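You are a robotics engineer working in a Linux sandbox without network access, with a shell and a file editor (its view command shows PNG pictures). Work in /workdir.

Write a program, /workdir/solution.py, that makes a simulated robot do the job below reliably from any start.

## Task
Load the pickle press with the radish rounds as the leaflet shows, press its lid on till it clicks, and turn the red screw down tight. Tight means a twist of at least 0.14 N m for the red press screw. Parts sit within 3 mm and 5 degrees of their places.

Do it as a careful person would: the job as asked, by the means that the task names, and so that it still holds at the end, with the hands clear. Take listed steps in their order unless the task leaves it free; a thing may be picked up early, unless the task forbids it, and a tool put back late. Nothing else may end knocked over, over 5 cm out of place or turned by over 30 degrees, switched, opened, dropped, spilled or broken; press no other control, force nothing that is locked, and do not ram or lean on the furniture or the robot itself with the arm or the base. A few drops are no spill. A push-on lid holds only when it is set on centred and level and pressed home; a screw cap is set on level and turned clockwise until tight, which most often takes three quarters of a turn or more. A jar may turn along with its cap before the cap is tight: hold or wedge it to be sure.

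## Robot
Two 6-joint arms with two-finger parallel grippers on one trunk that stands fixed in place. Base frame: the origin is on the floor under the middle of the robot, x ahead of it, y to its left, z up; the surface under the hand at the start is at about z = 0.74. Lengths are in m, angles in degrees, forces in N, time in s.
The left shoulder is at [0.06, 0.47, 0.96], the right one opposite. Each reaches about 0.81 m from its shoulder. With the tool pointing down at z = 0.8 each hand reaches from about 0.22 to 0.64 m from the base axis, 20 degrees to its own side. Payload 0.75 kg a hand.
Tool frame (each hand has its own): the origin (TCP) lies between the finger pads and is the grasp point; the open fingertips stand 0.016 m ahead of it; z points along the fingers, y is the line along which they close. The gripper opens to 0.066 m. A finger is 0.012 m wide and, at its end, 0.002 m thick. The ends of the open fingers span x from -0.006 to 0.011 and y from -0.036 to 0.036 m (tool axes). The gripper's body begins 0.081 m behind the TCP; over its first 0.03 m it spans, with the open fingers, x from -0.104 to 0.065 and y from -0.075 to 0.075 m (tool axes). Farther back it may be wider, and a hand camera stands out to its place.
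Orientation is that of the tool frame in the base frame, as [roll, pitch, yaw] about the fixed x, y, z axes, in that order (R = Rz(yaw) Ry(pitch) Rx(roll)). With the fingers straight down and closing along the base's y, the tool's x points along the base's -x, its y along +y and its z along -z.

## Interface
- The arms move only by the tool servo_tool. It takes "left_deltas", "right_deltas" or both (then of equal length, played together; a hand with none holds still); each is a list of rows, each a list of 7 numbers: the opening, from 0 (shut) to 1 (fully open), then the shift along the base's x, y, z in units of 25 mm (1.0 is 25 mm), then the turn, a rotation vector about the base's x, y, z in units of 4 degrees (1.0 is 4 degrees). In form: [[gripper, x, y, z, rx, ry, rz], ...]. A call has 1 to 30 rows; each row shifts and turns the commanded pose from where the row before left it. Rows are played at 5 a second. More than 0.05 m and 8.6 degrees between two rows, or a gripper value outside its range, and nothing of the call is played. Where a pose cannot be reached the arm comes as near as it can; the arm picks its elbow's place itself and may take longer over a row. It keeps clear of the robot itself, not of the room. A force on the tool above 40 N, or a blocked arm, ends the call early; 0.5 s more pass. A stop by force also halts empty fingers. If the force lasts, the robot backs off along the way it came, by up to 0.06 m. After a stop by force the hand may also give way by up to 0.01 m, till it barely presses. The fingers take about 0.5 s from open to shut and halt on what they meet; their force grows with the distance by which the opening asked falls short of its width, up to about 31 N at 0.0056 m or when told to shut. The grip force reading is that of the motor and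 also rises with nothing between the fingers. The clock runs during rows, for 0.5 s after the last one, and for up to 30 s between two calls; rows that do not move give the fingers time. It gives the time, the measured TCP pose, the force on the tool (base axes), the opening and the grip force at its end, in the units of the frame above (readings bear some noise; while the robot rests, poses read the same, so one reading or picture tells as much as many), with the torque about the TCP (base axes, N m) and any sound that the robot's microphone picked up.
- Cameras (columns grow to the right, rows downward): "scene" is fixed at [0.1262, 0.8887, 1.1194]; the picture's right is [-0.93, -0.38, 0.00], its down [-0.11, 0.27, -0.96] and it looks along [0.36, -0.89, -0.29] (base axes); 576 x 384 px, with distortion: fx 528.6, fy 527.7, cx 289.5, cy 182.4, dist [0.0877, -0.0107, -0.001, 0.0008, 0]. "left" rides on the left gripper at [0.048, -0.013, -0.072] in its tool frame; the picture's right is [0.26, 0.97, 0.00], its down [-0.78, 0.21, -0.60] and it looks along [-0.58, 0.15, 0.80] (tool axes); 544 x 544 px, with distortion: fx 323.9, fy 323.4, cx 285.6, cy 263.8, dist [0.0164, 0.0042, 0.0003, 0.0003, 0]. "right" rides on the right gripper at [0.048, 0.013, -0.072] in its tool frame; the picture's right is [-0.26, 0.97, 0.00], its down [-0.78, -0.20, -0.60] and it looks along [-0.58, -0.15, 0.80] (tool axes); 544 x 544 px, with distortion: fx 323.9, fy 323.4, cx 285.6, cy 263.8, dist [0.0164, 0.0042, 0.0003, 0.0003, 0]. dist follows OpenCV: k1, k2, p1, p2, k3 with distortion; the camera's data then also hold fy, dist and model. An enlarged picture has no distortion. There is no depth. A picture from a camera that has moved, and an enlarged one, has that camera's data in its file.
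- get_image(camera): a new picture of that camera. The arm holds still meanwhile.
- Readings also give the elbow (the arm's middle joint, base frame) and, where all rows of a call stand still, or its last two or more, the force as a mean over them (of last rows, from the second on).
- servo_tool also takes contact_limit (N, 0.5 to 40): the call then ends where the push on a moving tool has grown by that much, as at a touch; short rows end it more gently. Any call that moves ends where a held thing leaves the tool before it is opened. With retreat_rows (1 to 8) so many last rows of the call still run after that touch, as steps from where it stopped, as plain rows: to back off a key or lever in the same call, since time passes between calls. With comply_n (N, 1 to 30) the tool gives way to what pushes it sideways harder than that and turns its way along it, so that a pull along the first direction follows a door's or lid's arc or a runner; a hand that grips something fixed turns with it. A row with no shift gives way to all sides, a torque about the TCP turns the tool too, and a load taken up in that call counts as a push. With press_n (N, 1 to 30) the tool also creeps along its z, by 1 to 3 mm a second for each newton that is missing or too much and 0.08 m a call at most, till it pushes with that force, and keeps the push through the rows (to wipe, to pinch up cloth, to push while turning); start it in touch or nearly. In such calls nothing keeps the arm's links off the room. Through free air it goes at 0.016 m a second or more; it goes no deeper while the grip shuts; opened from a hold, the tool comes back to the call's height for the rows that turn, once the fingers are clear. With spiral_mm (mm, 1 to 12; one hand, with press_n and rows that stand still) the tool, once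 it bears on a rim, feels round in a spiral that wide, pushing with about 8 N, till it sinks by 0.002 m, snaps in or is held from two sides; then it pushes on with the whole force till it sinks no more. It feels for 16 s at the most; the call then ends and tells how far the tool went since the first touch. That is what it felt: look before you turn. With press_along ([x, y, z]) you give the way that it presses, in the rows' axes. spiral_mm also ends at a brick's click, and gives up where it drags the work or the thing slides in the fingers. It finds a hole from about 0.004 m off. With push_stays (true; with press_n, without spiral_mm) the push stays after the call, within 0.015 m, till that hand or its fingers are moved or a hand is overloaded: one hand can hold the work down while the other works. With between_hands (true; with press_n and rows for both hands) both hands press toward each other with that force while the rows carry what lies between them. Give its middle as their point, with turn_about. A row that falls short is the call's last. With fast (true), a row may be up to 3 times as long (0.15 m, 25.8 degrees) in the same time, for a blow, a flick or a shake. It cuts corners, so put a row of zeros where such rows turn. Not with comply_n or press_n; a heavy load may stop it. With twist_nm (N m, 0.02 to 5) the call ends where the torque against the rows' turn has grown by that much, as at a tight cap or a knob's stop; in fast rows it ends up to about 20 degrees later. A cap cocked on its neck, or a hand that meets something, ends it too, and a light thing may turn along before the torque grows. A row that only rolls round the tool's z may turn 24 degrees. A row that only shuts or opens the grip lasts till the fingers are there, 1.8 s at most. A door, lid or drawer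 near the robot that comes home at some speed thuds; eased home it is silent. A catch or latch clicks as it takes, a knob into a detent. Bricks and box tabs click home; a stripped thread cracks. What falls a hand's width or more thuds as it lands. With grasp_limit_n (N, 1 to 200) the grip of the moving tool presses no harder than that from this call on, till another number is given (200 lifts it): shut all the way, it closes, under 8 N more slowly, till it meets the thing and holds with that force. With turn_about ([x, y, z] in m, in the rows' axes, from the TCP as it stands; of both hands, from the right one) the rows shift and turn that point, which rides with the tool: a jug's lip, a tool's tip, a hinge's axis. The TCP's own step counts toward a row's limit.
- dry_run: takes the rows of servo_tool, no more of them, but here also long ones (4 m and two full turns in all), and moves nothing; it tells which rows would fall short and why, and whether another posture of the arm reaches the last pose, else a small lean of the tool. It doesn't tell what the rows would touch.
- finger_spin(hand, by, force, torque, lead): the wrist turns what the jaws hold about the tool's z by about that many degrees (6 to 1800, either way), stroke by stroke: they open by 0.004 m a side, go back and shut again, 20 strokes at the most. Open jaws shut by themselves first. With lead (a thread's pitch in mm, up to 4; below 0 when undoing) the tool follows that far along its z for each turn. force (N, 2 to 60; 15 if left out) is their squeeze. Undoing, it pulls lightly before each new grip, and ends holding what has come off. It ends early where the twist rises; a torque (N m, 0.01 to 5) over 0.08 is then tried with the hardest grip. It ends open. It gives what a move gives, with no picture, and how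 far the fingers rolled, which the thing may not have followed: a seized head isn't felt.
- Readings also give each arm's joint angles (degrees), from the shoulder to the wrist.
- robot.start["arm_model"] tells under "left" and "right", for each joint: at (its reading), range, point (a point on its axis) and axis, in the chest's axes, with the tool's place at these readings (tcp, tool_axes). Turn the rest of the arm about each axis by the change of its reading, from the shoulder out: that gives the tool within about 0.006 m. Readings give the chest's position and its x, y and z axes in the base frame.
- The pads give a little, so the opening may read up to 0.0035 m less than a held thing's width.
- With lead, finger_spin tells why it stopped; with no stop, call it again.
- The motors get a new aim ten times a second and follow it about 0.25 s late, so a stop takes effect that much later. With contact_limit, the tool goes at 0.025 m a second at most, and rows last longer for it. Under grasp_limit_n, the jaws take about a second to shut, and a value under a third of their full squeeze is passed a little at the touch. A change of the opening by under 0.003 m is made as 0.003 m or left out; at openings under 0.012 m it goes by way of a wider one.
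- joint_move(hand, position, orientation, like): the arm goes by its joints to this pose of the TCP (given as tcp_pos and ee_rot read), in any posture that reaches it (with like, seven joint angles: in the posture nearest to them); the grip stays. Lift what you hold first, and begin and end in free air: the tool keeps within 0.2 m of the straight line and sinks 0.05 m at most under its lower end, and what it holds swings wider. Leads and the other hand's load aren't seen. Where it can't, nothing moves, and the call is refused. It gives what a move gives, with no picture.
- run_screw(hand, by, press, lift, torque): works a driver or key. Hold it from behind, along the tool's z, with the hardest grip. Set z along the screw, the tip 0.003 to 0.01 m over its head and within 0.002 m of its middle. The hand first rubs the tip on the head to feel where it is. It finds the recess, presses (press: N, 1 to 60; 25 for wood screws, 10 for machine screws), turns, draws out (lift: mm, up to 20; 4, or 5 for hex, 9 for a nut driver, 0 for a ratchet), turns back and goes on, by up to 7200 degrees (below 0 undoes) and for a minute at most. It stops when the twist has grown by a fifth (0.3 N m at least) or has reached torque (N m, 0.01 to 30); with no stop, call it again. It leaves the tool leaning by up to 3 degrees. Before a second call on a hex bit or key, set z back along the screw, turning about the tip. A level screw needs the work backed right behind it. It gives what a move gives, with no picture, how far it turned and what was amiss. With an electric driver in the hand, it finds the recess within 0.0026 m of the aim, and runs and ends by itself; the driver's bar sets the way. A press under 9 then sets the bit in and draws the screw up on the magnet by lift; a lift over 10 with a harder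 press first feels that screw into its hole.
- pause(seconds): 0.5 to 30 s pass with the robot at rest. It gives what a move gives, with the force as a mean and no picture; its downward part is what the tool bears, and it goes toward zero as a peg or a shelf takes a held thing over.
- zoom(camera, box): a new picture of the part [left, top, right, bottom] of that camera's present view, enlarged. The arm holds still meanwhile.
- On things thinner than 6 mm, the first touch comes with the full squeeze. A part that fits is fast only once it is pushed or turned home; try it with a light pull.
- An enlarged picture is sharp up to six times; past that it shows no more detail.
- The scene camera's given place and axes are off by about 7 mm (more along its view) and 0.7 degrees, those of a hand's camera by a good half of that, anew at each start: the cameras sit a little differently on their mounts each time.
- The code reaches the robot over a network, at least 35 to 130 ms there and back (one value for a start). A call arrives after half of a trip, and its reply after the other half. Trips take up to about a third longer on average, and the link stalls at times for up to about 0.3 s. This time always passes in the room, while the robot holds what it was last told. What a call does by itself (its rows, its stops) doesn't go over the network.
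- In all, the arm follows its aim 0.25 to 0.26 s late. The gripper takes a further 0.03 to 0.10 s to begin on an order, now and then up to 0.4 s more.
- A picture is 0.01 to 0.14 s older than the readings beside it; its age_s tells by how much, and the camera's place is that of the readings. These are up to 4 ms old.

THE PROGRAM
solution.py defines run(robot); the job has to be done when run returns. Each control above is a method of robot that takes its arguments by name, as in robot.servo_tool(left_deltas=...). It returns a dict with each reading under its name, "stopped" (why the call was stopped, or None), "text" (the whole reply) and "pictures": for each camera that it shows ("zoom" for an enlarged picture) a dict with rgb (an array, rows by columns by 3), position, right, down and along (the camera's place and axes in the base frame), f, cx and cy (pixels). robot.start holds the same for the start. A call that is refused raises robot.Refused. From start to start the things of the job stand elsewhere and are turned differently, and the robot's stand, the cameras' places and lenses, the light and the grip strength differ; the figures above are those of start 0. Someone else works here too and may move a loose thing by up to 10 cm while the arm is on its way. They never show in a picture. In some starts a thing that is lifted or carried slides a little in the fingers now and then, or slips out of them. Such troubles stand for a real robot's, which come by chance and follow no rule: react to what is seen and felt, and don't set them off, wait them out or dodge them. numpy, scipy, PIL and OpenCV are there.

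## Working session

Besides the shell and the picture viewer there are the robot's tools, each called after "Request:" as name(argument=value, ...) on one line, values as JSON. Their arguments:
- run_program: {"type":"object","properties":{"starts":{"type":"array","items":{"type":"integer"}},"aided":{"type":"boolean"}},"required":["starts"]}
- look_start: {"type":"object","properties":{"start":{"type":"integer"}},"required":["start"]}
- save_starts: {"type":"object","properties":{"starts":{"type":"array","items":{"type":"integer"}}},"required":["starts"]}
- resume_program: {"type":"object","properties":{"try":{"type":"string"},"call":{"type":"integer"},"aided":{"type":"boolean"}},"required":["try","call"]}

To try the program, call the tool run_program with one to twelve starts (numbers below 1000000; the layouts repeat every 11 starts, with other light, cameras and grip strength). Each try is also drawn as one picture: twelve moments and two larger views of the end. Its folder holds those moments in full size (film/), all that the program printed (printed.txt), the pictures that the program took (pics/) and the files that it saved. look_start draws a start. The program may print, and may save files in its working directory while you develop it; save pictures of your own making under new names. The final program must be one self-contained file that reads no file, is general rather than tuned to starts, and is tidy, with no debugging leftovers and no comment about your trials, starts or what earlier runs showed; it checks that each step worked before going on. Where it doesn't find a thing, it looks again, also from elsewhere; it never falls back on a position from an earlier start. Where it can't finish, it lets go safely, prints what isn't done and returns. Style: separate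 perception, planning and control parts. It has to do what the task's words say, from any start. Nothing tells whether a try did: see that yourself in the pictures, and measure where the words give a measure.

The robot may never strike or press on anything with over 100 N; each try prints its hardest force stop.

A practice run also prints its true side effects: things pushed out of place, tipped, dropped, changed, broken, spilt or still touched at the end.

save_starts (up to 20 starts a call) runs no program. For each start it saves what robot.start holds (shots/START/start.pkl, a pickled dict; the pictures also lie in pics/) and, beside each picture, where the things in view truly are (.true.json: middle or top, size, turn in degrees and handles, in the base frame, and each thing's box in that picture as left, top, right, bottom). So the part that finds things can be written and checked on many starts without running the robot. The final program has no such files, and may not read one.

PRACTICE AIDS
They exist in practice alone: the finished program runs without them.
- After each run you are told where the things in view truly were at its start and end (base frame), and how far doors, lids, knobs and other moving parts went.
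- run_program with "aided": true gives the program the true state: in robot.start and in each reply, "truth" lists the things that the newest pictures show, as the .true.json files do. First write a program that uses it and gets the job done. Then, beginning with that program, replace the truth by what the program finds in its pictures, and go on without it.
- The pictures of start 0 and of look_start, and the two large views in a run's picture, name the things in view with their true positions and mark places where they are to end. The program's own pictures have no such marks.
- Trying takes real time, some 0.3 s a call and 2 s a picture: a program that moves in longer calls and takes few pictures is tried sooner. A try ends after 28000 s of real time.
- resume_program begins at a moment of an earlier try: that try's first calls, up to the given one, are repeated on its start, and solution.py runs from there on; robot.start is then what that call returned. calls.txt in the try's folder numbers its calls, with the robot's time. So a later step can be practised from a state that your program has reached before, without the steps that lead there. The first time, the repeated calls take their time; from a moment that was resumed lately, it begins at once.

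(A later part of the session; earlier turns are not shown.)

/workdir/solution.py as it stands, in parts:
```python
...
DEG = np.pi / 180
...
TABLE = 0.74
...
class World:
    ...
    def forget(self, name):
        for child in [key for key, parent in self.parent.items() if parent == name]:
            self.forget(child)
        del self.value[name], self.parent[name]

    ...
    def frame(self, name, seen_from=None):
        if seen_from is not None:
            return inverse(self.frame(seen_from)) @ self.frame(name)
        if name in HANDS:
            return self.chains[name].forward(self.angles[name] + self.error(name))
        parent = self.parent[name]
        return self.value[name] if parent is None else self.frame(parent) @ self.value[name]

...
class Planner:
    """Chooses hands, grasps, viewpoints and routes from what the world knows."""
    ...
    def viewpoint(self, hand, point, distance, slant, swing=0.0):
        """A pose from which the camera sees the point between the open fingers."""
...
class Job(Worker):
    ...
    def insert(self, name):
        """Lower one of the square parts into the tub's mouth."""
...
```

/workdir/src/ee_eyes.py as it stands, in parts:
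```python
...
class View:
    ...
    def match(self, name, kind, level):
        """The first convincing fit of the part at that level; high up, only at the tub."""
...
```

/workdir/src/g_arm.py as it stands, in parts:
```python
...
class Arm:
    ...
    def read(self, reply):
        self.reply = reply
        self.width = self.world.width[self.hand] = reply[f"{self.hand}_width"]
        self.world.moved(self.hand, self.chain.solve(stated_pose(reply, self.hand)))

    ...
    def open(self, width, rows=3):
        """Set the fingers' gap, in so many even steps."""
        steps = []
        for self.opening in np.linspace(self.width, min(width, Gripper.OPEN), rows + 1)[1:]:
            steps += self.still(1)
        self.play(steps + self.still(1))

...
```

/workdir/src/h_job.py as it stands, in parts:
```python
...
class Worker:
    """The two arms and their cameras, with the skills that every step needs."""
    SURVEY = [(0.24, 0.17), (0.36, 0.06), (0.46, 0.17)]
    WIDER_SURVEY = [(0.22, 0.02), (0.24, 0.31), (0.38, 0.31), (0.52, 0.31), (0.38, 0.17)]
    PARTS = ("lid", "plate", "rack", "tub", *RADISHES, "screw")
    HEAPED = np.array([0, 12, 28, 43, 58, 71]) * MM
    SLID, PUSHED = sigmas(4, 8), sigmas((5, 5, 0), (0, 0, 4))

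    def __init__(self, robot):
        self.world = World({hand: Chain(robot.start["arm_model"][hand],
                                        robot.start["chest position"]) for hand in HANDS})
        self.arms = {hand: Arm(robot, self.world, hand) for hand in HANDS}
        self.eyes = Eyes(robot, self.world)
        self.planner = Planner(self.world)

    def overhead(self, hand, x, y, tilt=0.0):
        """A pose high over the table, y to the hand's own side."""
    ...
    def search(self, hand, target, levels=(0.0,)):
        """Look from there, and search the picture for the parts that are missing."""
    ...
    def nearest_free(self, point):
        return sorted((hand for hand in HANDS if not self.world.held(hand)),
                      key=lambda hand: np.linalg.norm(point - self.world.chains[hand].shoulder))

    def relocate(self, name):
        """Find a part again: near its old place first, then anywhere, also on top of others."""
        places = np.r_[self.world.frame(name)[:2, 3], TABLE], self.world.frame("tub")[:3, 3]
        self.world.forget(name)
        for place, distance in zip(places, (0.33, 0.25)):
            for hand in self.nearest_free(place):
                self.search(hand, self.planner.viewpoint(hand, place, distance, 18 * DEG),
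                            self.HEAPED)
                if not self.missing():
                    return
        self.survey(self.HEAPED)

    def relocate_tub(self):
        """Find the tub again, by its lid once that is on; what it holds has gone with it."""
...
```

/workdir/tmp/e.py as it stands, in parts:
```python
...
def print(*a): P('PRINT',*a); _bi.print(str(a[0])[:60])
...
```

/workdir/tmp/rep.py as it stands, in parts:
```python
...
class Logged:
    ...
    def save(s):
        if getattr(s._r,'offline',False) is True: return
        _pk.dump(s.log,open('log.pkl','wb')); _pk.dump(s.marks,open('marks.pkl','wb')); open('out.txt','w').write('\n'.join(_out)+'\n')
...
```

```bash
cd /workdir && cat src/i_steps.py; cat dev/full.py dev/chaos.py dev/mk.py
```

```text
# ----------------------------------------------------------------------------
# Control, part 3: the steps of the job
# ----------------------------------------------------------------------------
class Job(Worker):
    """The leaflet's steps, each with its check."""
    DROP, LANDED = 5 * MM, sigmas((2.5, 2.5, 0.5), (1, 1, 0.1))
    FUNNELS = {"rack": (8 * DEG, -1.3 * MM), "plate": (8 * DEG, -0.3 * MM),
               "lid": (4 * DEG, -1.3 * MM)}
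    # Readings of the wrist's torque (N m); its own friction makes up about 0.15 of them.
    FREE_TWIST, TIGHT_TWIST = 0.27, 0.46
    # The fingers close on the knob slowly (N), since a jerk of the tub shifts the rounds in it.
    GENTLY = (2, 6, 200)

    def steps(self):
        return [("find the parts", self.prepare),
                ("put the rack in", lambda: self.repeat(self.insert, "rack")),
                ("lay the radish rounds on it", self.load_rounds),
                ("put the plate on them", lambda: self.repeat(self.cover_rounds, "plate")),
                ("see that the screw stays in reach", lambda: self.repeat(self.lay_out, "screw")),
                ("set the lid on", lambda: self.repeat(self.insert, "lid")),
                ("press the lid on", lambda: self.repeat(self.press_lid, "lid")),
                ("stand the screw in the lid", lambda: self.repeat(self.stand_screw, "screw")),
                ("turn the screw tight", lambda: self.repeat(self.tighten, "screw"))]

    def prepare(self):
        self.calibrate()
        self.survey()

    def repeat(self, step, name, *arguments):
        """Try a step; after a setback, let go, find the part again and try anew."""
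        for _ in range(6):
            try:
                return step(name, *arguments)
            except Setback as setback:
                print(f"{setback}; trying again")
                self.recover(name)
        raise Unfinished(f"too much went wrong with the {name}")

    def recover(self, name):
        for _ in range(3):
            try:
                self.let_go()
                if name not in self.world.value:
                    self.survey(self.HEAPED)
                elif self.world.parent[name] is None:
                    self.relocate(name)
                return
            except Setback as setback:
                print(f"{setback}; trying again")

    def insert(self, name):
        """Lower one of the square parts into the tub's mouth."""
        world = self.world
        turn = yaw_of(world.frame(name, "tub"))
        goal = pose(LEVELS[name] * UP, rz(turn - wrap(turn, np.pi / 2)))
        transfer = self.fetch(name, goal)
        hand, arm = transfer.hand, self.arms[transfer.hand]
        seat = self.seat(name, transfer, goal)

        def way():
            tub = world.frame("tub")
            poses = funnel(tub @ seat, tub, arm.chain.bearing(tub[:3, 3]), *self.FUNNELS[name])
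            return [T @ world.frame(hand, name) for T in poses]

        for _ in range(3):
            self.hover(hand, lambda: raised(way()[0], 0.025))
            self.watch(hand, ["tub", name])
            arm.glide(way()[0])
            self.watch(hand, ["tub", name])
            self.look(hand, [name, "tub"])
            arm.glide(way()[1], step=3 * MM, free=False)
            arm.glide(*way()[2:5], step=2 * MM, free=False)
            if arm.reached(way()[4], 4 * MM):
                arm.glide(way()[5], step=3 * MM, free=False)
                world.loosen(name, sigmas(1, 2))
                self.look(hand, [name])
                if self.rests(name, seat, 3.5 * MM, 3 * DEG):
                    break
            arm.glide(raised(arm.pose, 0.02), free=False)
        else:
            raise Setback(f"the {name} doesn't go into the tub")
        self.release(hand, name, transfer.grip, "tub")
        world.set(name, seat, sigmas((0.3, 0.3, 1) if name == "lid" else 1, 1), "tub")
        world.loosen("tub", self.PUSHED / 2)
        if self.inspect(hand, [name])[name] is False or not self.rests(name, seat, 3 * MM, 3 * DEG):
            world.attach(name, None)
            raise Setback(f"the {name} doesn't lie level in the tub")

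    def rests(self, name, seat, slack, tilt):
        """Whether the part is level and as deep in the tub as its seat."""
        T = self.world.frame(name, "tub")
        return abs(T[2, 3] - seat[2, 3]) < slack and tilt_of(T) < tilt

    def place_of(self, quarter):
        """A round's place in the tub; it goes mostly by the rack, which has a little play there."""
        return pose([*(quarter + 0.6 * self.world.value["rack"][:2, 3]), LEVELS["radish"]])

    def free_quarters(self, name=None):
        """The quarters that hold no round, or only the named one."""
        taken = [self.world.frame(part, "tub")[:2, 3] for part in RADISHES
                 if part != name and self.world.parent[part] == "tub"]
        return [q for q in QUARTERS if all(np.linalg.norm(q - t) > 20 * MM for t in taken)]

    def load_rounds(self):
        world, rounds = self.world, list(RADISHES)
        while rounds:
            quarters = self.free_quarters()
            index, quarter = self.planner.next_round(rounds, [
                world.frame("tub") @ raised(self.place_of(q), self.DROP) for q in quarters])
            self.repeat(self.lay_round, rounds.pop(index), quarters[quarter])

    def cover_rounds(self, name):
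        """Put the plate on the rounds, once all four are seen to be in place."""
        world = self.world
        if np.abs(world.frame(name, "tub")[:2, 3]).max() < INSIDE + 30 * MM:
            self.set_aside(name, self.planner.transfer(name, self.planner.arriving(
                name, raised(world.frame("tub"), LEVELS[name])), straight=False))
        for part in RADISHES:
            world.loosen(part, sigmas((1.5, 1.5, 0), 0))
        for part, seen in self.inspect(None, RADISHES).items():
            if not (seen and self.in_place(part, 2 * MM)):
                self.repeat(self.lay_round, part, self.quarter_of(part))
        self.insert(name)

    def lay_round(self, name, quarter):
        """Bring a round to the quarter, unless it is down in the tub, and straighten it there."""
        world = self.world
        if world.parent[name] is None and self.fallen_in(name):
            world.attach(name, "tub")
        elif world.parent[name] is None:
            self.bring_round(name, raised(self.place_of(quarter), self.DROP))
            world.set(name, self.place_of(quarter), self.LANDED, "tub")
        for slack in np.linspace(1.5, 2.4, 6) * MM:
            if not self.inspect(None, [name])[name]:
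                world.attach(name, None)
                raise Setback(f"the {name} doesn't lie flat in its quarter")
            if self.in_place(name, slack):
                return
            place = self.place_of(self.quarter_of(name))
            flat = self.rests(name, place, 3 * MM, 6 * DEG)
            self.drag(name, place)
            if not flat:
                world.set(name, place, self.LANDED, "tub")
        raise Setback(f"the {name} is still off its place")

    def bring_round(self, name, goal):
        world, transfer = self.world, self.fetch(name, goal)
        hand, arm = transfer.hand, self.arms[transfer.hand]

        def tool(height):
            return raised(world.frame("tub") @ seat @ world.frame(hand, name), height)

        seat = self.seat(name, transfer, goal)
        self.hover(hand, lambda: tool(0.07))
        seat = self.seat(name, transfer, goal)
        arm.glide(tool(0.05), tool(0.022))
        self.look(hand)
        arm.glide(tool(0.012), tool(0.0), step=3 * MM)
        world.loosen(name, sigmas(0.7, 2))
        self.look(hand)
        arm.settle(tool(0.0), across=0.8 * MM)
        self.release(hand, name, transfer.grip, "tub")

    def fallen_in(self, name):
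        """Whether a round lies in the tub, where the fingers can't get round it."""
        T = self.world.frame(name, "tub")
        if np.abs(T[:2, 3]).max() > INSIDE or self.world.upset(name):
            return False
        return T[2, 3] < 25 * MM or self.planner.taking(
            name, GRIPS["radish"], self.world.frame(name)).min() > 8

    def quarter_of(self, name):
        """The free quarter that a round in the tub lies in, or leans into."""
        T = self.world.frame(name, "tub")
        toward = T[:2, 3] + 30 * MM * T[:2, 2]
        return min(self.free_quarters(name), key=lambda quarter: np.linalg.norm(quarter - toward))

    def in_place(self, name, slack):
        """Whether a round lies flat and that near to its place."""
        place = self.place_of(self.quarter_of(name))
        miss = np.linalg.norm(offset(self.world.frame(name, "tub"), place)[:2])
        return miss < slack and self.rests(name, place, 3 * MM, 6 * DEG)

    def drag(self, name, place):
        """Slide a round to its place, with the fingertips resting on its top.

        The hand's aim leads it more and more, until the round is seen to follow.
        """
        world, width = self.world, 14 * MM
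        inward = world.frame("tub")[:3, :2] @ unit(-place[:2, 3]) @ world.frame(name)[:3, :2]
        hand, tool = self.planner.pointing(
            carry(world.frame(name), np.r_[5 * inward, 22] * MM), width, name)
        arm, tool = self.arms[hand], inverse(world.frame("tub")) @ tool
        arm.opening = width
        self.hover(hand, lambda: raised(world.frame("tub") @ tool, 0.05))
        arm.glide(raised(world.frame("tub") @ tool, 0.005))
        arm.glide(world.frame("tub") @ tool, free=False)
        arm.bear_down(arm.pose, 4.0)
        aim, touch = arm.pose, world.frame(hand, name)
        for _ in range(20):
            world.loosen(name, sigmas((1.5, 1.5, 0), 0))
            self.look(hand)
            miss = offset(world.frame("tub") @ place, world.frame(name))[:2]
            slip = offset(world.frame(hand, name), touch)[:2]
            if np.linalg.norm(miss) < 0.7 * MM or np.linalg.norm(slip) > 8 * MM:
                break
            here = arm.pose
            lead = max(offset(aim, here)[:2] @ unit(miss), 0) + 0.6 * min(np.hypot(*miss), 3 * MM)
            aim = shifted(here, min(lead, 7 * MM) * unit(miss))
            arm.glide(aim, free=False)
            world.value[name] = shifted(
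                world.value[name], offset(arm.pose, here)[:2] @ world.frame("tub")[:2, :2])
        arm.bear_down(arm.pose, 0.0)
        arm.glide(raised(arm.pose, 0.05))
        world.loosen(name, sigmas((1.5, 1.5, 0), 0))

    def lay_out(self, name):
        transfer = self.planner.early_transfer()
        if transfer:
            self.set_aside(name, transfer)

    def press_lid(self, name):
        """Press beside the lid's boss with both fingertips, harder and harder, till it clicks."""
        world, width = self.world, 52 * MM
        hand, tool = self.planner.pointing(carry(world.frame(name), 11.9 * MM * UP), width, name)
        arm, tool = self.arms[hand], inverse(world.frame("tub")) @ tool
        arm.opening = width
        self.hover(hand, lambda: raised(world.frame("tub") @ tool, 0.035))
        tool = world.frame("tub") @ tool
        arm.settle(raised(tool, 0.003))
        arm.heard = None
        for force in range(12, 45, 4):
            if arm.bear_down(tool, force) or arm.heard:
                break
        clicked = arm.heard
        arm.bear_down(tool, 0.0)
        arm.glide(raised(tool, 0.04))
        if not clicked:
            raise Setback("the lid didn't click")

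    def screw_pose(self, height):
        return pose([*self.world.frame("lid", "tub")[:2, 3], height])

    def stand_screw(self, name):
        """Set the screw into the lid's hole, where it stands on its thread."""
        world, goal = self.world, self.screw_pose(LEVELS[name])
        transfer = self.fetch(name, goal)
        hand, arm = transfer.hand, self.arms[transfer.hand]

        def tool(height):
            return raised(world.frame("tub") @ seat @ world.frame(hand, name), height)

        for _ in range(3):
            seat = self.seat(name, transfer, goal)
            self.hover(hand, lambda: tool(0.053))
            seat = self.seat(name, transfer, self.screw_pose(LEVELS[name]))
            arm.glide(tool(0.032))
            self.watch(hand, [name, "lid"])
            self.look(hand)
            arm.settle(tool(0.031))
            arm.glide(tool(0.019), step=2 * MM, free=False)
            if arm.reached(tool(0.019), 3.5 * MM):
                arm.glide(tool(0.001), step=3 * MM, free=False)
                world.loosen(name, sigmas(1, 3))
                self.look(hand, [name])
                if self.rests(name, seat, 5 * MM, 6 * DEG):
                    break
            arm.glide(raised(arm.pose, 0.03), free=False)
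        else:
            raise Setback("the screw doesn't go into the lid")
        self.release(hand, name, transfer.grip, "tub")
        world.set(name, self.screw_pose(LEVELS[name]) @ pose(rotation=rz(yaw_of(
            world.frame(name, "tub")))), sigmas((0.4, 0.4, 1), (0.7, 0.7, 6)), "tub")
        if not self.inspect(hand, [name])[name]:
            world.attach(name, None)
            raise Setback("the screw doesn't stand in the lid")

    def tighten(self, name):
        """Turn the screw down stroke by stroke, looking at it and at the lid after each."""
        world = self.world
        hand = self.planner.turning_hand()
        if hand is None:
            raise Unfinished("no hand can turn the screw")
        arm = self.arms[hand]

        def grasp():
            return self.planner.knob_grasp(hand)

        def to_go():
            return world.frame(name, "tub")[2, 3] - SCREW_HOME

        arm.opening = Gripper.OPEN
        self.hover(hand, lambda: raised(grasp(), 0.025))
        for _ in range(16):
            arm.glide(raised(grasp(), 0.002))
            arm.settle(grasp())
            for force in self.GENTLY:
                arm.shut(force)
            if abs(arm.width - 45 * MM) > 4 * MM:
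                raise Setback("the fingers didn't close on the screw's knob")
            start = arm.angles[5]
            tight = self.stroke(arm, (7 if to_go() > 2.7 * MM else 2.5) * DEG)
            turned = arm.angles[5] - start
            arm.bear_down(arm.pose, 0.0)
            arm.open(Gripper.OPEN)
            world.value[name] = world.value[name] @ pose(-turned / 2 / np.pi * PITCH * UP,
                                                         rz(-turned))
            world.loosen(name, sigmas((0, 0, 0.5), (0, 0, 5)))
            world.loosen("tub", sigmas((2, 2, 0), (0, 0, 3)))
            arm.glide(raised(arm.pose, 0.012))
            arm.roll(-(arm.angles[5] + 130 * DEG), 7.5 * DEG)
            if not all(self.look(hand, ["lid", name], loose=name).values()):
                raise Setback("the screw or the lid is not where it was")
            if tight and to_go() < 2.5 * MM:
                return
        raise Unfinished("the screw doesn't get tight")

    def stroke(self, arm, pace):
        """Turn the gripped knob, at that pace while it runs free, else by steps; True if tight.

        Bearing down on the knob keeps the tub from turning along.
        """
        steps = 0
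        while arm.angles[5] < 150 * DEG and steps < 60:
            arm.bear_down(arm.pose, 22.0)
            for _ in range(4):
                arm.roll(min(self.TIGHT_TWIST + 0.07 - arm.twist, 0.28) / arm.ROLL_STIFFNESS, DEG)
                if arm.twist > self.TIGHT_TWIST:
                    return True
            steps += 4
            while arm.twist < self.FREE_TWIST and steps < 16 and arm.angles[5] < 150 * DEG:
                if arm.roll(min(155 * DEG - arm.angles[5], 14 * pace), pace, twist_nm=0.1):
                    break
        return False


def run(robot):
    job = Job(robot)
    steps = job.steps()
    try:
        while steps:
            steps[0][1]()
            steps.pop(0)
    except (Unfinished, Setback, robot.Refused) as trouble:
        print(f"Stopped: {trouble}. Not done: {'; '.join(title for title, _ in steps)}.")
    else:
        print("The press is loaded, its lid has clicked and the screw is tight.")
    try:
        job.let_go()
        for hand in HANDS:
            job.park(hand)
    except (Unfinished, Setback, robot.Refused) as trouble:
        print(f"The hands may not be clear: {trouble}.")
import builtins as _bi
def print(*a): P('PRINT',*a); _bi.print(str(a[0])[:60])
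def _wrap(cls,name,after=None,before=None):
    f=getattr(cls,name)
    def g(self,*a,**k):
        if before: before(self,*a,**k)
        r=f(self,*a,**k)
        if after: after(self,r,*a,**k)
        return r
    setattr(cls,name,g)
def _n(): return f'[{_R[0].n}]'
_wrap(Worker,'take',before=lambda s,n,t:P(_n(),'TAKE',n,'%.1f'%t.cost,t.hand,t.grip.kind,'head',round(heading_of(t.grasp)/DEG),'vert',round(np.arccos(-(s.world.frame(n)@t.grasp)[2,2])/DEG),'stop' if t.stop is not None else ''),
      after=lambda s,r,n,t:P(_n(),'  took',s.arms[t.hand].width,U(s.world.frame(t.hand,n),t.grasp)))
for _m in('relocate','relocate_tub','drag','put_down','survey','let_go'): _wrap(Worker if hasattr(Worker,_m) else Job,_m,before=lambda s,*a,_m=_m:P(_n(),_m.upper(),*[x for x in a if isinstance(x,str)][:1]))
_wrap(Arm,'reached',after=lambda arm,r,t,sl:P(_n(),'  follows',r,U(arm.pose,t)))
_wrap(Job,'rests',after=lambda s,r,n,seat,*a:P(_n(),'  rests',r,U(s.world.frame(n,'tub'),seat)))
_wrap(Worker,'inspect',after=lambda s,r,h,names:P(_n(),'  inspect',r,[U(s.world.frame(n,'tub')) for n in names]))
_wrap(Arm,'roll',after=lambda s,r,a,st,**k:k and P(_n(),'  roll',round(a/DEG),round(s.angles[5]/DEG),r,s.reply[s.hand+'_wrist_torque'][2],s.reply[s.hand+'_force'],'z %.1f'%(s.world.frame('screw','tub')[2,3]/MM),'tub',U(s.world.frame('tub'))[[0,1,5]]))
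_wrap(Arm,'bear_down',after=lambda s,r,t,f:f and P(_n(),'  bear',f,r,s.reply[s.hand+'_force'],U(s.pose,t)[:3]))
_wrap(Job,'stroke',after=lambda s,r,arm,pace:P(_n(),'  stroke',r,round(arm.angles[5]/DEG),arm.twist))
_wrap(Arm,'roll',after=lambda s,r,a,st,**k:st<2*DEG and P('      step %.1f %.2f'%(s.angles[5]/DEG,s.twist)))
_wrap(Job,'repeat',before=lambda s,step,n,*a:_R[0].mark(s,f'{step.__name__} {n}'))
_st={}
def _rel(s,hand,name,grip,parent):
    if 'radish' in name and parent: w=s.world; _st[name]=(w.frame(name,'tub'),w.frame(hand,'tub'),hand)
def _ins(s,r,hand,names):
    n=names[0]
    if n in _st:
        T,H,hand=_st.pop(n); F=s.world.frame(n,'tub'); rack=s.world.frame('rack','tub')[:2,3]; q=np.sign(F[:2,3])*0.028+rack/2
        lean=tilt_of(T); d=unit(T[:2,2]); u=unit(H[:2,1]); u*=np.sign(u@d); v=unit(H[:2,0]-u*(u@H[:2,0])); mid=carry(T,[0,0,0.012])
        low=carry(T,ring(circle(19.2),0)*MM)[:,2].min()-LEVELS['radish']
        P('RAD',hand,' '.join('%.1f'%x for x in [lean/DEG,np.arcsin(d@v)/DEG,np.arcsin(H[:2,2]@v)/DEG,low/MM,*[a@b/MM for a in(mid[:2]-q,F[:2,3]-q) for b in(u,v)],np.sign(v@q),np.linalg.norm(rack)/MM]),r[n])
_wrap(Worker,'release',before=_rel); _wrap(Worker,'inspect',after=_ins)
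def resume(R,first):
    job=R.restore(Job,BLOB); steps=job.steps()[first:]
    try:
        for t,f in steps: f()
    finally: P('END',R.n)
    job.let_go()
    for h in HANDS: job.park(h)
def experiment(R):
    try: real_run(R)
    finally: P('END',R.n)
_wrap(Worker,'look',after=lambda s,r,*a,**k:_R[0].log[-1].update(est={n:(s.world.frame(n),s.world.parent[n]) for n in s.world.parts()},seen=r))
import os as _os
_rng=np.random.default_rng(int.from_bytes(_os.urandom(4),'little'))
_todo={'rack','plate','lid','screw',*[RADISHES[k] for k in _rng.permutation(4)[:2]]}
if 'DROPS' in globals(): _todo=set(DROPS)
_play=Arm.play
def _chaos(self,rows,**o):
    name=self.world.held(self.hand)
    if name in _todo and 13<len(rows) and not o and self.pose[2,3]>0.78 and np.abs(np.sum(rows,0)[1:3]).max()>2:
        _todo.discard(name); k=int(_rng.integers(2,min(len(rows)-4,24))); w=min(self.width/Gripper.OPEN+0.12,1)
        rows=rows[:k]+[[w,*r[1:]] for r in rows[k:k+2]]+[[w]+[0]*6]*2+[[0]*7]*2
        self.read(self.robot.servo_tool(**{f'{self.hand}_deltas':rows})); self.read(self.robot.pause(seconds=1.5))
        P(_n(),'CHAOS drop',name,'at',U(self.world.frame(name,'tub'))[:3])
        self.lose_command(); self.check_load()
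    return _play(self,rows,**o)
Arm.play=_chaos
_NAMES={'tub':'pickle press tub','rack':'drain rack','plate':'pressure plate','lid':'pickle press lid','radish':'radish round','screw':'red press screw'}
def _truth(s,name):
    tr=[e for e in _R[0].log if 'truth' in e]
    return [(t['centre'],t['yaw'],t['tilt']) for t in tr[-1]['truth'] if t['name']==_NAMES[kind_of(name)] and t['centre']] if tr else None
_wrap(Worker,'relocate',after=lambda s,r,n:P(_n(),'  found',n,np.round(carry(s.world.frame(n),SHAPES[n].points.mean(0)),3),'tilt',round(tilt_of(s.world.frame(n))/DEG),'true',sorted(_truth(s,n) or [],key=lambda t:np.linalg.norm(t[0]-s.world.frame(n)[:3,3]))[:1]))
# usage: mk.py dev/eN.py [run_folder mark]  -> solution.py
import sys,glob,pickle,base64,zlib
src=[open(f).read().rstrip('\n')+'\n' for f in sorted(glob.glob('/workdir/src/*.py'))]
s='\n\n'.join(src)
if len(sys.argv)>1:
    blob=None
    if len(sys.argv)>3:
        m=pickle.load(open(sys.argv[2]+'/marks.pkl','rb'))[sys.argv[3]]; blob=base64.b64encode(zlib.compress(m)).decode(); print('resume at call',pickle.loads(m)['n'])
    s=s.replace('\ndef run(robot):','\ndef real_run(robot):')+'\n'+open('/workdir/dev/logged.py').read()+f'\nBLOB={blob!r}\n'+open(sys.argv[1]).read()
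compile(s,'solution.py','exec')
open('/workdir/solution.py','w').write(s)
```

```bash
cd /workdir && export OMP_NUM_THREADS=1; ls runs | tail -8; ls cases; cat dev/findat.py dev/case.py dev/replay.py dev/show.sh; cat tmp/x.py; dev/show.sh 042 150 | head -70
```

```text
040_start160
040_start161
041_start162
041_start164
041_start167
042_start162
042_start164
042_start167
037_start136_73.pkl
037_start136_76.pkl
037_start136_79.pkl
037_start136_82.pkl
037_start136_84.pkl
037_start136_86.pkl
037_start136_88.pkl
037_start136_93.pkl
037_start136_95.pkl
037_start137_184.pkl
037_start137_263.pkl
037_start137_266.pkl
037_start137_268.pkl
037_start137_278.pkl
037_start137_32.pkl
# usage: findat.py run 'mark' step name call...  : replays to each call, then prints what find() makes of that picture
import sys,os,pickle,copy,time
sys.path.insert(0,'/workdir/dev')
from replay import *
def states(run,calls):
    """Worlds and views at these calls, from the run's own program."""
    G={}; exec(compile(open(run+'/solution.py').read().replace('Arm.play=_chaos','Arm.play=_chaos if not OFF else _replayed'),run,'exec'),G:=dict(OFF=True,_replayed=None))
    f=Fake(run,max(calls)); out={}; play=G.get('_play',G['Arm'].play)
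    def rep(self,rows,**o):
        if f.k+2<len(f.log) and f.log[f.k+2]['name']=='pause' and not f.log[f.k+1]['stopped'] and self.world.held(self.hand):
            self.read(self.robot.servo_tool()); self.read(self.robot.pause()); self.lose_command(); self.check_load()
        return play(self,rows,**o)
    G['Arm'].play=rep
    view=G['Eyes'].view
    def v(self,*a):
        r=view(self,*a)
        if f.k in calls: out[f.k]=(copy.deepcopy({k:x for k,x in vars(r.world).items() if k!='chains'}),{h:c.shoulder for h,c in r.world.chains.items()},r.hand,f.reply(f.log[f.k])['pictures'],f.log[f.k].get('truth'))
        return r
    G['Eyes'].view=v
    try: G['run'](f)
    except Stop: pass
    return out
if __name__=='__main__':
    run=sys.argv[1]; calls=[int(c) for c in sys.argv[2:]]; os.makedirs('/workdir/cases',exist_ok=True)
    for c,s in states(run,calls).items(): pickle.dump(s,open(f'/workdir/cases/{os.path.basename(run)}_{c}.pkl','wb')); print('saved',c)
exec(open('/workdir/dev/lib.py').read())
from replay import draw
def load_case(f):
    st,sh,hand,pics,truth=pickle.load(open(f,'rb')); w=World.__new__(World); vars(w).update(st); w.chains={}
    for h,p in sh.items(): w.chains[h]=Chain.__new__(Chain); w.chains[h].shoulder=p
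    return View(w,hand,Picture(list(pics.values())[0])),truth
if __name__=='__main__':
    ims=[]
    for f in sys.argv[1:]:
        view,truth=load_case(f); w=view.world
        for n in w.uncovered(): view.track(n)
        conv=view.convinced; fits=[]
        def c(name,fit):
            r=conv(name,fit)
            if fit.share>0.6: print('   ',r,'share %.2f count %d s=%.0f score %.0f'%(fit.share,fit.count,getattr(fit,'surprise',-1),fit.score),np.round((w.frame(view.camera)@fit.T)[:3,3],3),round(tilt_of(w.frame(view.camera)@fit.T)/DEG))
            fits.append(fit); return r
        view.convinced=c
        for n in [n for n in Worker.PARTS if n not in w.value]:
            t=time.time(); r=view.find(n,Worker.HEAPED); print(f,n,r,r and (np.round(w.frame(n)[:3,3],3),round(tilt_of(w.frame(n))/DEG)),'%.1fs'%(time.time()-t))
        ims.append(draw(globals(),view.picture,sorted(fits,key=lambda f:-f.score)[:1]))
    ims+=[ims[0]*0]*(-len(ims)%min(3,len(ims))); k=min(3,len(ims))
    Image.fromarray(np.vstack([np.hstack(ims[i:i+k]) for i in range(0,len(ims),k)])).save('tmp/m.png')
# usage: replay.py run_folder [call numbers to draw...]  (replays the present solution.py on the logged replies)
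import sys,pickle,glob,os,numpy as np,cv2
from PIL import Image
sys.path.insert(0,'/workdir/dev')
def draw(G,pic,fits,sc=1):
    im=cv2.resize(pic.rgb,None,fx=sc,fy=sc,interpolation=cv2.INTER_CUBIC)
    for F in fits:
        if not hasattr(F,'match'): continue
        o=F.outline
        for p,m,sg in zip(pic.project(G['carry'](F.T,o.shape.points[o.index])),F.match,o.signed):
            cv2.circle(im,tuple(np.round(((p+.5)*sc-.5)*8).astype(int)),7,((0,255,0) if sg else (0,0,255)) if m>0.25 else ((255,0,0) if sg else (255,128,255)),-1,cv2.LINE_AA,3)
        for p in pic.project(G['carry'](F.T,o.shape.dots[F.dot_index])): cv2.circle(im,tuple(np.round(((p+.5)*sc-.5)*8).astype(int)),10,(0,255,255),-1,cv2.LINE_AA,3)
    return im
class Stop(BaseException): pass
class Fake:
    offline=True
    class Refused(Exception): pass
    def __init__(s,run,until=10**9):
        s.log=pickle.load(open(run+'/log.pkl','rb')); s.k=0; s.until=until
        fs=sorted(glob.glob(run+'/pics/*.png'),key=lambda f:int(os.path.basename(f).split('_')[0])); s.first=[f for f in fs if os.path.basename(f).startswith('000')]
        es=[e for e in s.log[1:] if e['name'] in('get_image','zoom')]
        for e,f in zip(es[::-1],fs[::-1]): e['file']=f
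        s.start=s.reply(s.log[0])
    def reply(s,e):
        r={k:v for k,v in e.items() if k not in('name','args','n','tag','pics','file')}; r['pictures']={}
        for c,p in e['pics'].items():
            f=e.get('file') or [f for f in s.first if c in os.path.basename(f)]
            if f: r['pictures'][c]=dict(p,rgb=np.array(Image.open(f if isinstance(f,str) else f[0]).convert('RGB')))
        return r
    def __getattr__(s,name):
        def g(**k):
            s.k+=1
            if s.k>=len(s.log) or s.log[s.k]['name']!=name or s.log[s.k]['n']>s.until: print('replay ends at',s.k,name); raise Stop
            return s.reply(s.log[s.k])
        return g
def replay(run,until=10**9,patch=None):
    G={}; exec(compile(open('/workdir/solution.py').read(),'/workdir/solution.py','exec'),G)
    if patch: patch(G)
    try: G['run'](Fake(run,until))
    except Stop: pass
    return G
def sheet(G,calls,out='/workdir/tmp/m.png',cols=3,sc=1):
    ims=[]
    for n in calls:
        fs=[f for f in G['_fits'] if f[0]==n]
        if not fs: continue
        im=draw(G,fs[0][1],[f[3] for f in fs],sc); cv2.putText(im,str(n),(4,18),0,.6,(255,255,0),2); ims.append(im)
    cols=min(cols,len(ims)); ims+=[ims[0]*0]*(-len(ims)%cols)
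    Image.fromarray(np.vstack([np.hstack(ims[i:i+cols]) for i in range(0,len(ims),cols)])).save(out)
if __name__=='__main__':
    calls=[int(a) for a in sys.argv[2:]]
    G=replay(sys.argv[1],max(calls) if calls else 10**9)
    if calls: sheet(G,calls)
    else: print('\n'.join(G['_out']))
#!/bin/bash
grep -v "sees\|follows True\|rests True\|  bear\|  took" /workdir/runs/$1/out.txt | cut -c1-${2:-150} | awk '/  step/{printf "%s/%s ",$2,$3; next}{print}'
# upset two rounds on purpose once the rack is in
_load=Job.load_rounds
def _upset(self):
    w=self.world; pl=self.planner
    for name,flip in zip(sorted(RADISHES,key=lambda n:w.frame(n)[0,3])[:2],(2,1)):
        t=pl.transfer(name,pl.arriving(name,raised(w.frame('tub')@self.place_of(QUARTERS[0]),0.005)),straight=False); self.set_aside(name,t._replace(stop=pose([*(pl.vacant[0]+[0,0.035*(3-2*flip)]),TABLE])))
        for k in range(flip):
            g=GRIPS['radish' if k==0 else 'underside']; best=None; first=pl.taking(name,g,w.frame(name))
            for T,_ in resting_poses('upset radish',pl.vacant[0]+[0,0.035*(3-2*flip)],0.0)[:12] if k==0 else resting_poses('upset radish',pl.vacant[0]+[0,0.035*(3-2*flip)],0.0)[12:13]:
                tot=first+pl.taking(name,g,T).min(2,keepdims=True); h,t,d=np.unravel_index(tot.argmin(),tot.shape)
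                if best is None or tot.min()<best.cost: best=Transfer(tot.min(),HANDS[h],g,pose(rotation=rz(HEADINGS[d]*DEG))@grasps_of(g)[t],T)
            self.take(name,best); arm=self.arms[best.hand]; seat=pl.seat(best.hand,name,g,best.stop)[1]; tool=seat@w.frame(best.hand,name)
            self.travel(best.hand,raised(tool,0.03)); arm.glide(raised(tool,0.002),free=False); self.release(best.hand,name,g,None); self.relocate(name)
    _load(self)
Job.load_rounds=_upset
def _done(self,name): raise Unfinished('test over')
Job.cover_rounds=_donegrep: /workdir/runs/042/out.txt: No such file or directory
```

```bash
cd /workdir && export OMP_NUM_THREADS=1; for s in 162 164 167; do echo == $s; dev/show.sh 042_start$s 170 | grep -v "RAD\|inspect" | tail -22; done
```

```text
== 162
[4] SURVEY
MARK insert rack call 17
[17] TAKE rack 0.0 left rack head 180 vert 5 
PRINT the rack is not where it was; trying again
[20] LET_GO
[22] RELOCATE rack
[24]   found rack [0.33 0.08 0.75] tilt 0 true [([0.326, 0.077, 0.753], -83.0, 0)]
[24] TAKE rack 0.0 left rack head 180 vert 5 
[49] TAKE radish 2 6.3 left radish head -10 vert 6 stop
[58] PUT_DOWN left
[64] TAKE radish 2 3.8 right radish head -80 vert 45 stop
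[78] RELOCATE radish 2
[81]   found radish 2 [0.32 0.05 0.76] tilt 152 true [([0.324, 0.048, 0.759], 90.0, 90)]
[81] TAKE radish 2 0.3 left underside head 170 vert 13 stop
PRINT Stopped: the radish 2 is not where it was. Not done: lay the radish rounds on it; put the plate on them; see that the screw stays in reach; set the lid on; press th
[83] LET_GO
END 87
== 164
[176] TAKE radish 4 4.0 left radish head 80 vert 7 
[196] DRAG radish 4
MARK lay_round radish 1 call 236
[236] TAKE radish 1 10.3 left radish head 90 vert 48 stop
[245] PUT_DOWN left
[251] TAKE radish 1 3.4 left radish head -150 vert 4 
MARK lay_round radish 3 call 276
[276] TAKE radish 3 7.9 right radish head 20 vert 21 stop
[287] PUT_DOWN right
[293] TAKE radish 3 4.0 left radish head 0 vert 1 
MARK lay_round radish 2 call 315
[315] TAKE radish 2 4.7 left radish head -40 vert 27 
  [323] servo_tool {'stopped': 'stopped in row 8 (left hand): the held thing left the tool; the commanded pose is now the measured one', 'stopped in row 8 (left hand)': '
PRINT the radish 2 slipped out of the fingers; trying again
[324] LET_GO
[326] RELOCATE radish 2
[328]   found radish 2 [0.61 0.09 0.76] tilt 3 true [([0.615, 0.081, 0.751], -162.0, 0)]
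[328] TAKE radish 2 4.8 left radish head -50 vert 28 
MARK _done plate call 352
PRINT Stopped: test over. Not done: put the plate on them; see that the screw stays in reach; set the lid on; press the lid on; stand the screw in the lid; turn the screw
[352] LET_GO
END 354
== 167
[4] SURVEY
MARK insert rack call 17
[17] TAKE rack 0.0 right rack head 0 vert 0 
[44] TAKE radish 1 6.3 right radish head 0 vert 2 stop
[53] PUT_DOWN right
[59] TAKE radish 1 3.8 left radish head -100 vert 45 stop
PRINT Stopped: the radish 1 is not between the fingers. Not done: lay the radish rounds on it; put the plate on them; see that the screw stays in reach; set the lid on; p
[65] LET_GO
END 70
```

```bash
cd /workdir && export OMP_NUM_THREADS=1; python3 dev/replay.py runs/042_start162 79 81 83 2>&1 | tail -3; cp tmp/m.png tmp/m1.png; python3 dev/replay.py runs/042_start167 61 63 65 2>&1 | tail -3; python3 - <<'E'
from PIL import Image
a,b=Image.open('/workdir/tmp/m1.png'),Image.open('/workdir/tmp/m.png'); print(a.size,b.size)
W=max(a.width,b.width); im=Image.new('RGB',(W,a.height+b.height)); im.paste(a,(0,0)); im.paste(b,(0,a.height)); im.save('/workdir/tmp/m.png')
E
```

```text
the rack is not where it was; trying again
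Stopped: the radish 2 is not where it was. Not done: lay the
replay ends at 84 servo_tool
Stopped: the radish 1 is not between the fingers. Not done: 
replay ends at 66 servo_tool
(1088, 544) (1088, 544)
```

View /workdir/tmp/m.png

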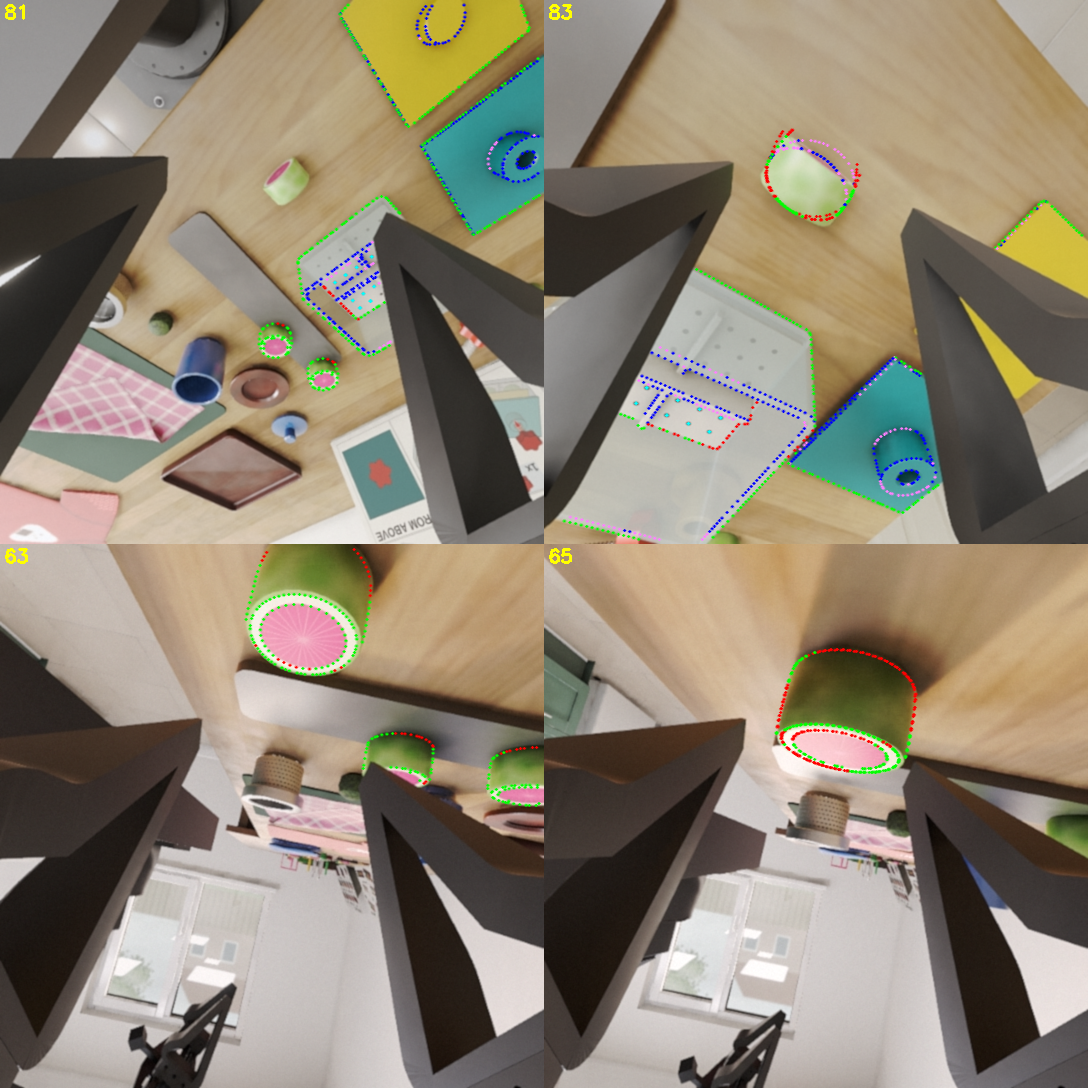

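```bash
cd /workdir && grep -h "^PRINT" runs/03[5-9]*/out.txt runs/040*/out.txt | sed 's/radish [1-4]/radish/' | cut -c1-90 | sort | uniq -c | sort -rn; cat dev/logged.py; grep -h "sees" runs/040_start155/out.txt | head -5
```

```text
     24 PRINT The press is loaded, its lid has clicked and the screw is tight.
     14 PRINT the plate is not where it was; trying again
      4 PRINT the radish slipped out of the fingers; trying again
      3 PRINT the radish is not where it was; trying again
      3 PRINT the rack slipped out of the fingers; trying again
      3 PRINT the plate slipped out of the fingers; trying again
      2 PRINT the screw is not between the fingers; trying again
      2 PRINT Stopped: too much went wrong with the plate. Not done: put the plate on them; see th
      1 PRINT the screw slipped out of the fingers; trying again
      1 PRINT the screw or the lid is not where it was; trying again
      1 PRINT the rack is not where it was; trying again
      1 PRINT the plate doesn't lie level in the tub; trying again
      1 PRINT the lid slipped out of the fingers; trying again
      1 PRINT the left arm was stopped: left hand out of reach, approached as far as the arm can; 
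      1 PRINT Stopped: no hand can straighten the radish. Not done: lay the radish rounds on it; p
      1 PRINT Stopped: no hand can bring the lid to its place. Not done: set the lid on; press the
      1 PRINT Stopped: can't find the radish. Not done: lay the radish rounds on it; put the plate
import pickle as _pk, time as _tm, base64 as _b64, zlib as _zl, traceback as _tb
np.set_printoptions(precision=2,suppress=True,linewidth=200)
_out=[]
def P(*a): _out.append(' '.join(str(x) for x in a))
def U(T,S=None): return np.round(offset(T,np.eye(4) if S is None else S)/sigmas(1,1),1)
class Logged:
    def __init__(s,r):
        s._r=r; s.start=r.start; s.Refused=r.Refused; s.log=[]; s.n=0; s.tag=None; s.marks={}
        s.log.append(s._strip(r.start,'start',{}))
    def _strip(s,r,name,k):
        e={a:b for a,b in r.items() if a!='pictures'}; e['name']=name; e['args']=k; e['n']=s.n; e['tag']=s.tag
        e['pics']={c:{a:b for a,b in p.items() if a!='rgb'} for c,p in r.get('pictures',{}).items()}
        return e
    def __getattr__(s,name):
        f=getattr(s._r,name)
        def g(**k):
            r=f(**k); s.n+=1; s.log.append(s._strip(r,name,k))
            odd={a:b for a,b in r.items() if b is not None and not a.startswith(('left_','right_','chest')) and a not in('text','time','pictures','truth','taken') and 'joints allow' not in a and 'times; it has' not in a}
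            if odd: P(f'  [{s.n}] {name}',odd)
            return r
        return g
    def mark(s,job,label):
        st={'n':s.n,'world':{k:v for k,v in vars(job.world).items() if k!='chains'},'shoulders':{h:c.shoulder for h,c in job.world.chains.items()},
            'arms':{h:{k:v for k,v in vars(a).items() if k not in('robot','world','chain','reply')} for h,a in job.arms.items()},
            'mounts':job.eyes.mounts,'lenses':{h:{k:v for k,v in vars(l).items() if k not in('rgb','smooth','open')} for h,l in job.eyes.lenses.items()},
            'planner':{k:v for k,v in vars(job.planner).items() if k!='world'},'job':{k:v for k,v in vars(job).items() if k not in('robot','world','arms','eyes','planner')}}
        s.marks[label]=_pk.dumps(st); P(f'MARK {label} call {s.n}')
    def restore(s,cls,blob):
        st=_pk.loads(_zl.decompress(_b64.b64decode(blob))); s.n=st['n']
        def make(c,d): o=c.__new__(c); vars(o).update(d); return o
        w=make(World,st['world']); w.chains={h:make(Chain,{'shoulder':p}) for h,p in st['shoulders'].items()}
        job=s.job=make(cls,st["job"]); job.robot=s; job.world=w
        job.arms={h:make(Arm,dict(d,robot=s,world=w,chain=w.chains[h],reply=s.start)) for h,d in st['arms'].items()}
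        job.eyes=make(Eyes,dict(robot=s,world=w,mounts=st['mounts'],lenses={h:make(Picture,d) for h,d in st['lenses'].items()}))
        job.planner=make(Planner,dict(st['planner'],world=w)); return job
    def save(s):
        if getattr(s._r,'offline',False) is True: return
        _pk.dump(s.log,open('log.pkl','wb')); _pk.dump(s.marks,open('marks.pkl','wb')); open('out.txt','w').write('\n'.join(_out)+'\n')
_track=View.track
_fits=[]
def _tr(self,name):
    w=self.world; T0=w.frame(name,self.camera); f0=self.fit; got=[]
    self.fit=lambda *a:got.append(f0(*a)) or got[-1]
    r=_track(self,name); del self.fit; f=got[0]
    _fits.append((_R[0].n,self.picture,name,f,r)) if getattr(_R[0]._r,'offline',False) is True else None
    if r is not None: P(f'    [{_R[0].n}] {self.hand} sees {name}: {r} {f.count}/{f.expected} s={getattr(f,"surprise",-1):.0f}',U(f.T,T0))
    return r
View.track=_tr
_R=[None]
def run(robot):
    robot=_R[0]=Logged(robot)
    try: experiment(robot)
    except Exception:
        P(_tb.format_exc()); print(_tb.format_exc()[-400:])
    finally: robot.save()
    [8] left sees plate: True 61/61 s=1 [ 2.5  4.4  3.2 -0.1 -0.1  0.2]
    [8] left sees lid: True 84/84 s=0 [-0.6  0.   0.4  0.1 -0.   0. ]
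    [10] left sees tub: True 43/43 s=2 [-1.5  0.2 -0.9  0.1 -0.2 -0.1]
    [10] left sees lid: True 78/78 s=2 [ 0.8  0.5 -1.3 -0.  -0.1 -0.1]
    [12] right sees tub: True 56/56 s=2 [-23.   -9.7   6.6  -0.3  -1.6  -2.6]
```

```bash
cd /workdir && python3 - <<'E'
import re,glob,collections,numpy as np
for kind in('radish','screw','plate','rack','lid','tub'):
    v=[];F=[]
    for f in glob.glob('runs/040*/out.txt')+glob.glob('runs/038*/out.txt'):
        L=open(f).read().split('\n'); cur=None
        for l in L:
            m=re.match(r'\[(\d+)\] TAKE (\w+ ?\d?) ',l)
            if m: cur=m.group(2).strip()
            if 'took' in l or l.startswith('PRINT'): cur=None
            m=re.search(r'sees (.*?): (\w+) (\d+)/(\d+)',l)
            if m and cur and m.group(1)==cur and kind in cur: v.append((int(m.group(3))/int(m.group(4)),m.group(2),f[5:17],l[4:10]))
    s=np.array([x[0] for x in v]); 
    if len(s): print(kind,len(s),np.round(np.percentile(s,[0,2,5,10,25,50]),2),[(round(a,2),b,c,d) for a,b,c,d in sorted(v)[:14] if a>0.25])
E
grep -l "screw is not between" runs/03[5-9]*/out.txt runs/040*/out.txt; grep -c "plate is not where" runs/03[5-9]*/out.txt runs/040*/out.txt | grep -v ":0"
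```

```text
radish 279 [0.   0.35 0.8  0.88 0.96 0.99] [(0.63, 'False', '038_start141', '[129] '), (0.63, 'False', '038_start141', '[129] '), (0.63, 'False', '038_start141', '[129] '), (0.78, 'True', '040_start151', '[48] l'), (0.79, 'True', '038_start143', '[48] l'), (0.79, 'True', '038_start141', '[49] l'), (0.79, 'True', '040_start153', '[163] '), (0.8, 'True', '040_start154', '[116] ')]
screw 123 [0.15 0.38 0.44 0.72 0.79 0.87] [(0.36, 'False', '040_start157', '[406] '), (0.37, 'False', '038_start139', '[278] '), (0.4, 'False', '040_start155', '[519] '), (0.41, 'False', '038_start144', '[285] '), (0.42, 'False', '038_start144', '[285] '), (0.43, 'False', '040_start157', '[406] '), (0.54, 'False', '040_start161', '[481] '), (0.57, 'True', '040_start155', '[519] '), (0.61, 'True', '038_start148', '[249] '), (0.68, 'True', '040_start155', '[538] '), (0.68, 'True', '040_start159', '[316] '), (0.72, 'True', '038_start139', '[278] '), (0.72, 'True', '038_start148', '[243] ')]
plate 272 [0.   0.24 0.68 0.73 0.8  0.98] [(0.31, 'False', '040_start155', '[219] '), (0.31, 'False', '040_start155', '[219] '), (0.58, 'True', '040_start151', '[164] '), (0.64, 'True', '040_start151', '[174] '), (0.64, 'True', '040_start151', '[260] '), (0.67, 'True', '040_start157', '[207] '), (0.67, 'True', '040_start153', '[346] ')]
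rack 71 [0.06 0.08 0.75 0.91 0.98 0.99] [(0.74, 'True', '040_start154', '[26] l'), (0.75, 'True', '038_start143', '[25] l'), (0.81, 'True', '040_start157', '[32] l'), (0.9, 'True', '040_start161', '[26] r'), (0.91, 'True', '038_start148', '[25] r'), (0.92, 'True', '040_start158', '[26] r'), (0.96, 'True', '038_start147', '[25] r'), (0.96, 'True', '040_start153', '[25] l'), (0.96, 'True', '040_start152', '[25] l'), (0.96, 'True', '040_start159', '[25] r'), (0.97, 'True', '038_start139', '[25] r')]
lid 63 [0.82 0.9  0.97 0.99 1.   1.  ] [(0.82, 'True', '038_start144', '[246] '), (0.89, 'True', '040_start155', '[485] '), (0.93, 'True', '038_start145', '[198] '), (0.97, 'True', '038_start139', '[243] '), (0.99, 'True', '040_start161', '[442] '), (0.99, 'True', '040_start156', '[350] '), (0.99, 'True', '040_start157', '[363] '), (0.99, 'True', '040_start159', '[340] '), (0.99, 'True', '038_start144', '[239] '), (1.0, 'True', '038_start138', '[169] '), (1.0, 'True', '038_start138', '[171] '), (1.0, 'True', '038_start138', '[175] '), (1.0, 'True', '038_start139', '[233] '), (1.0, 'True', '038_start139', '[235] ')]
runs/035_start124/out.txt
runs/035_start126/out.txt
runs/037_start137/out.txt:5
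runs/039_start151/out.txt:6
runs/040_start153/out.txt:1
runs/040_start155/out.txt:1
runs/040_start161/out.txt:1
```

```bash
cd /workdir && export OMP_NUM_THREADS=1; cat dev/ed.py; python3 - <<'E'
import sys; sys.path.insert(0,'/workdir/dev')
from ed import *
f='/workdir/src/h_job.py'; s=open(f).read()
old='''        """Find a part again: near its old place first, then anywhere, also on top of others."""
        places = np.r_[self.world.frame(name)[:2, 3], TABLE], self.world.frame("tub")[:3, 3]
        self.world.forget(name)
        for place, distance in zip(places, (0.33, 0.25)):
            for hand in self.nearest_free(place):
                self.search(hand, self.planner.viewpoint(hand, place, distance, 18 * DEG),
                            self.HEAPED)
'''
new='''        """Find a part again: near its old place first, then anywhere, also on top of others.

        Each time that a part is lost, it is looked at from another side.
        """
        places = np.r_[self.world.frame(name)[:2, 3], TABLE], self.world.frame("tub")[:3, 3]
        side = self.SIDES[self.losses[name] % len(self.SIDES)]
        self.losses[name] += 1
        self.world.forget(name)
        for place, distance in zip(places, (0.33, 0.25)):
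            for hand in self.nearest_free(place):
                self.search(hand, self.planner.viewpoint(hand, place, distance, *side), self.HEAPED)
'''
assert old in s; s=s.replace(old,new)
s=s.replace('''    SLID, PUSHED =''','''    SIDES = np.array([(18, 0), (28, 45), (28, -45)]) * DEG
    SLID, PUSHED =''')
s=s.replace('''        self.planner = Planner(self.world)
''','''        self.planner = Planner(self.world)
        self.losses = collections.Counter()
''')
open(f,'w').write(s)
E
(echo "DROPS=['lid','screw']"; cat dev/full.py dev/chaos.py) > tmp/e.py; python3 dev/mk.py tmp/e.py && wc -l solution.py
```

```text
def sub(p,a,b):
    p='/workdir/'+p; s=open(p).read(); assert s.count(a)==1,(p,a[:60],s.count(a)); open(p,'w').write(s.replace(a,b))
def cut(p,a,b,new):
    p='/workdir/'+p; s=open(p).read(); i=s.index(a); j=s.index(b,i) if b else len(s); open(p,'w').write(s[:i]+new+s[j:])
2295 solution.py
```

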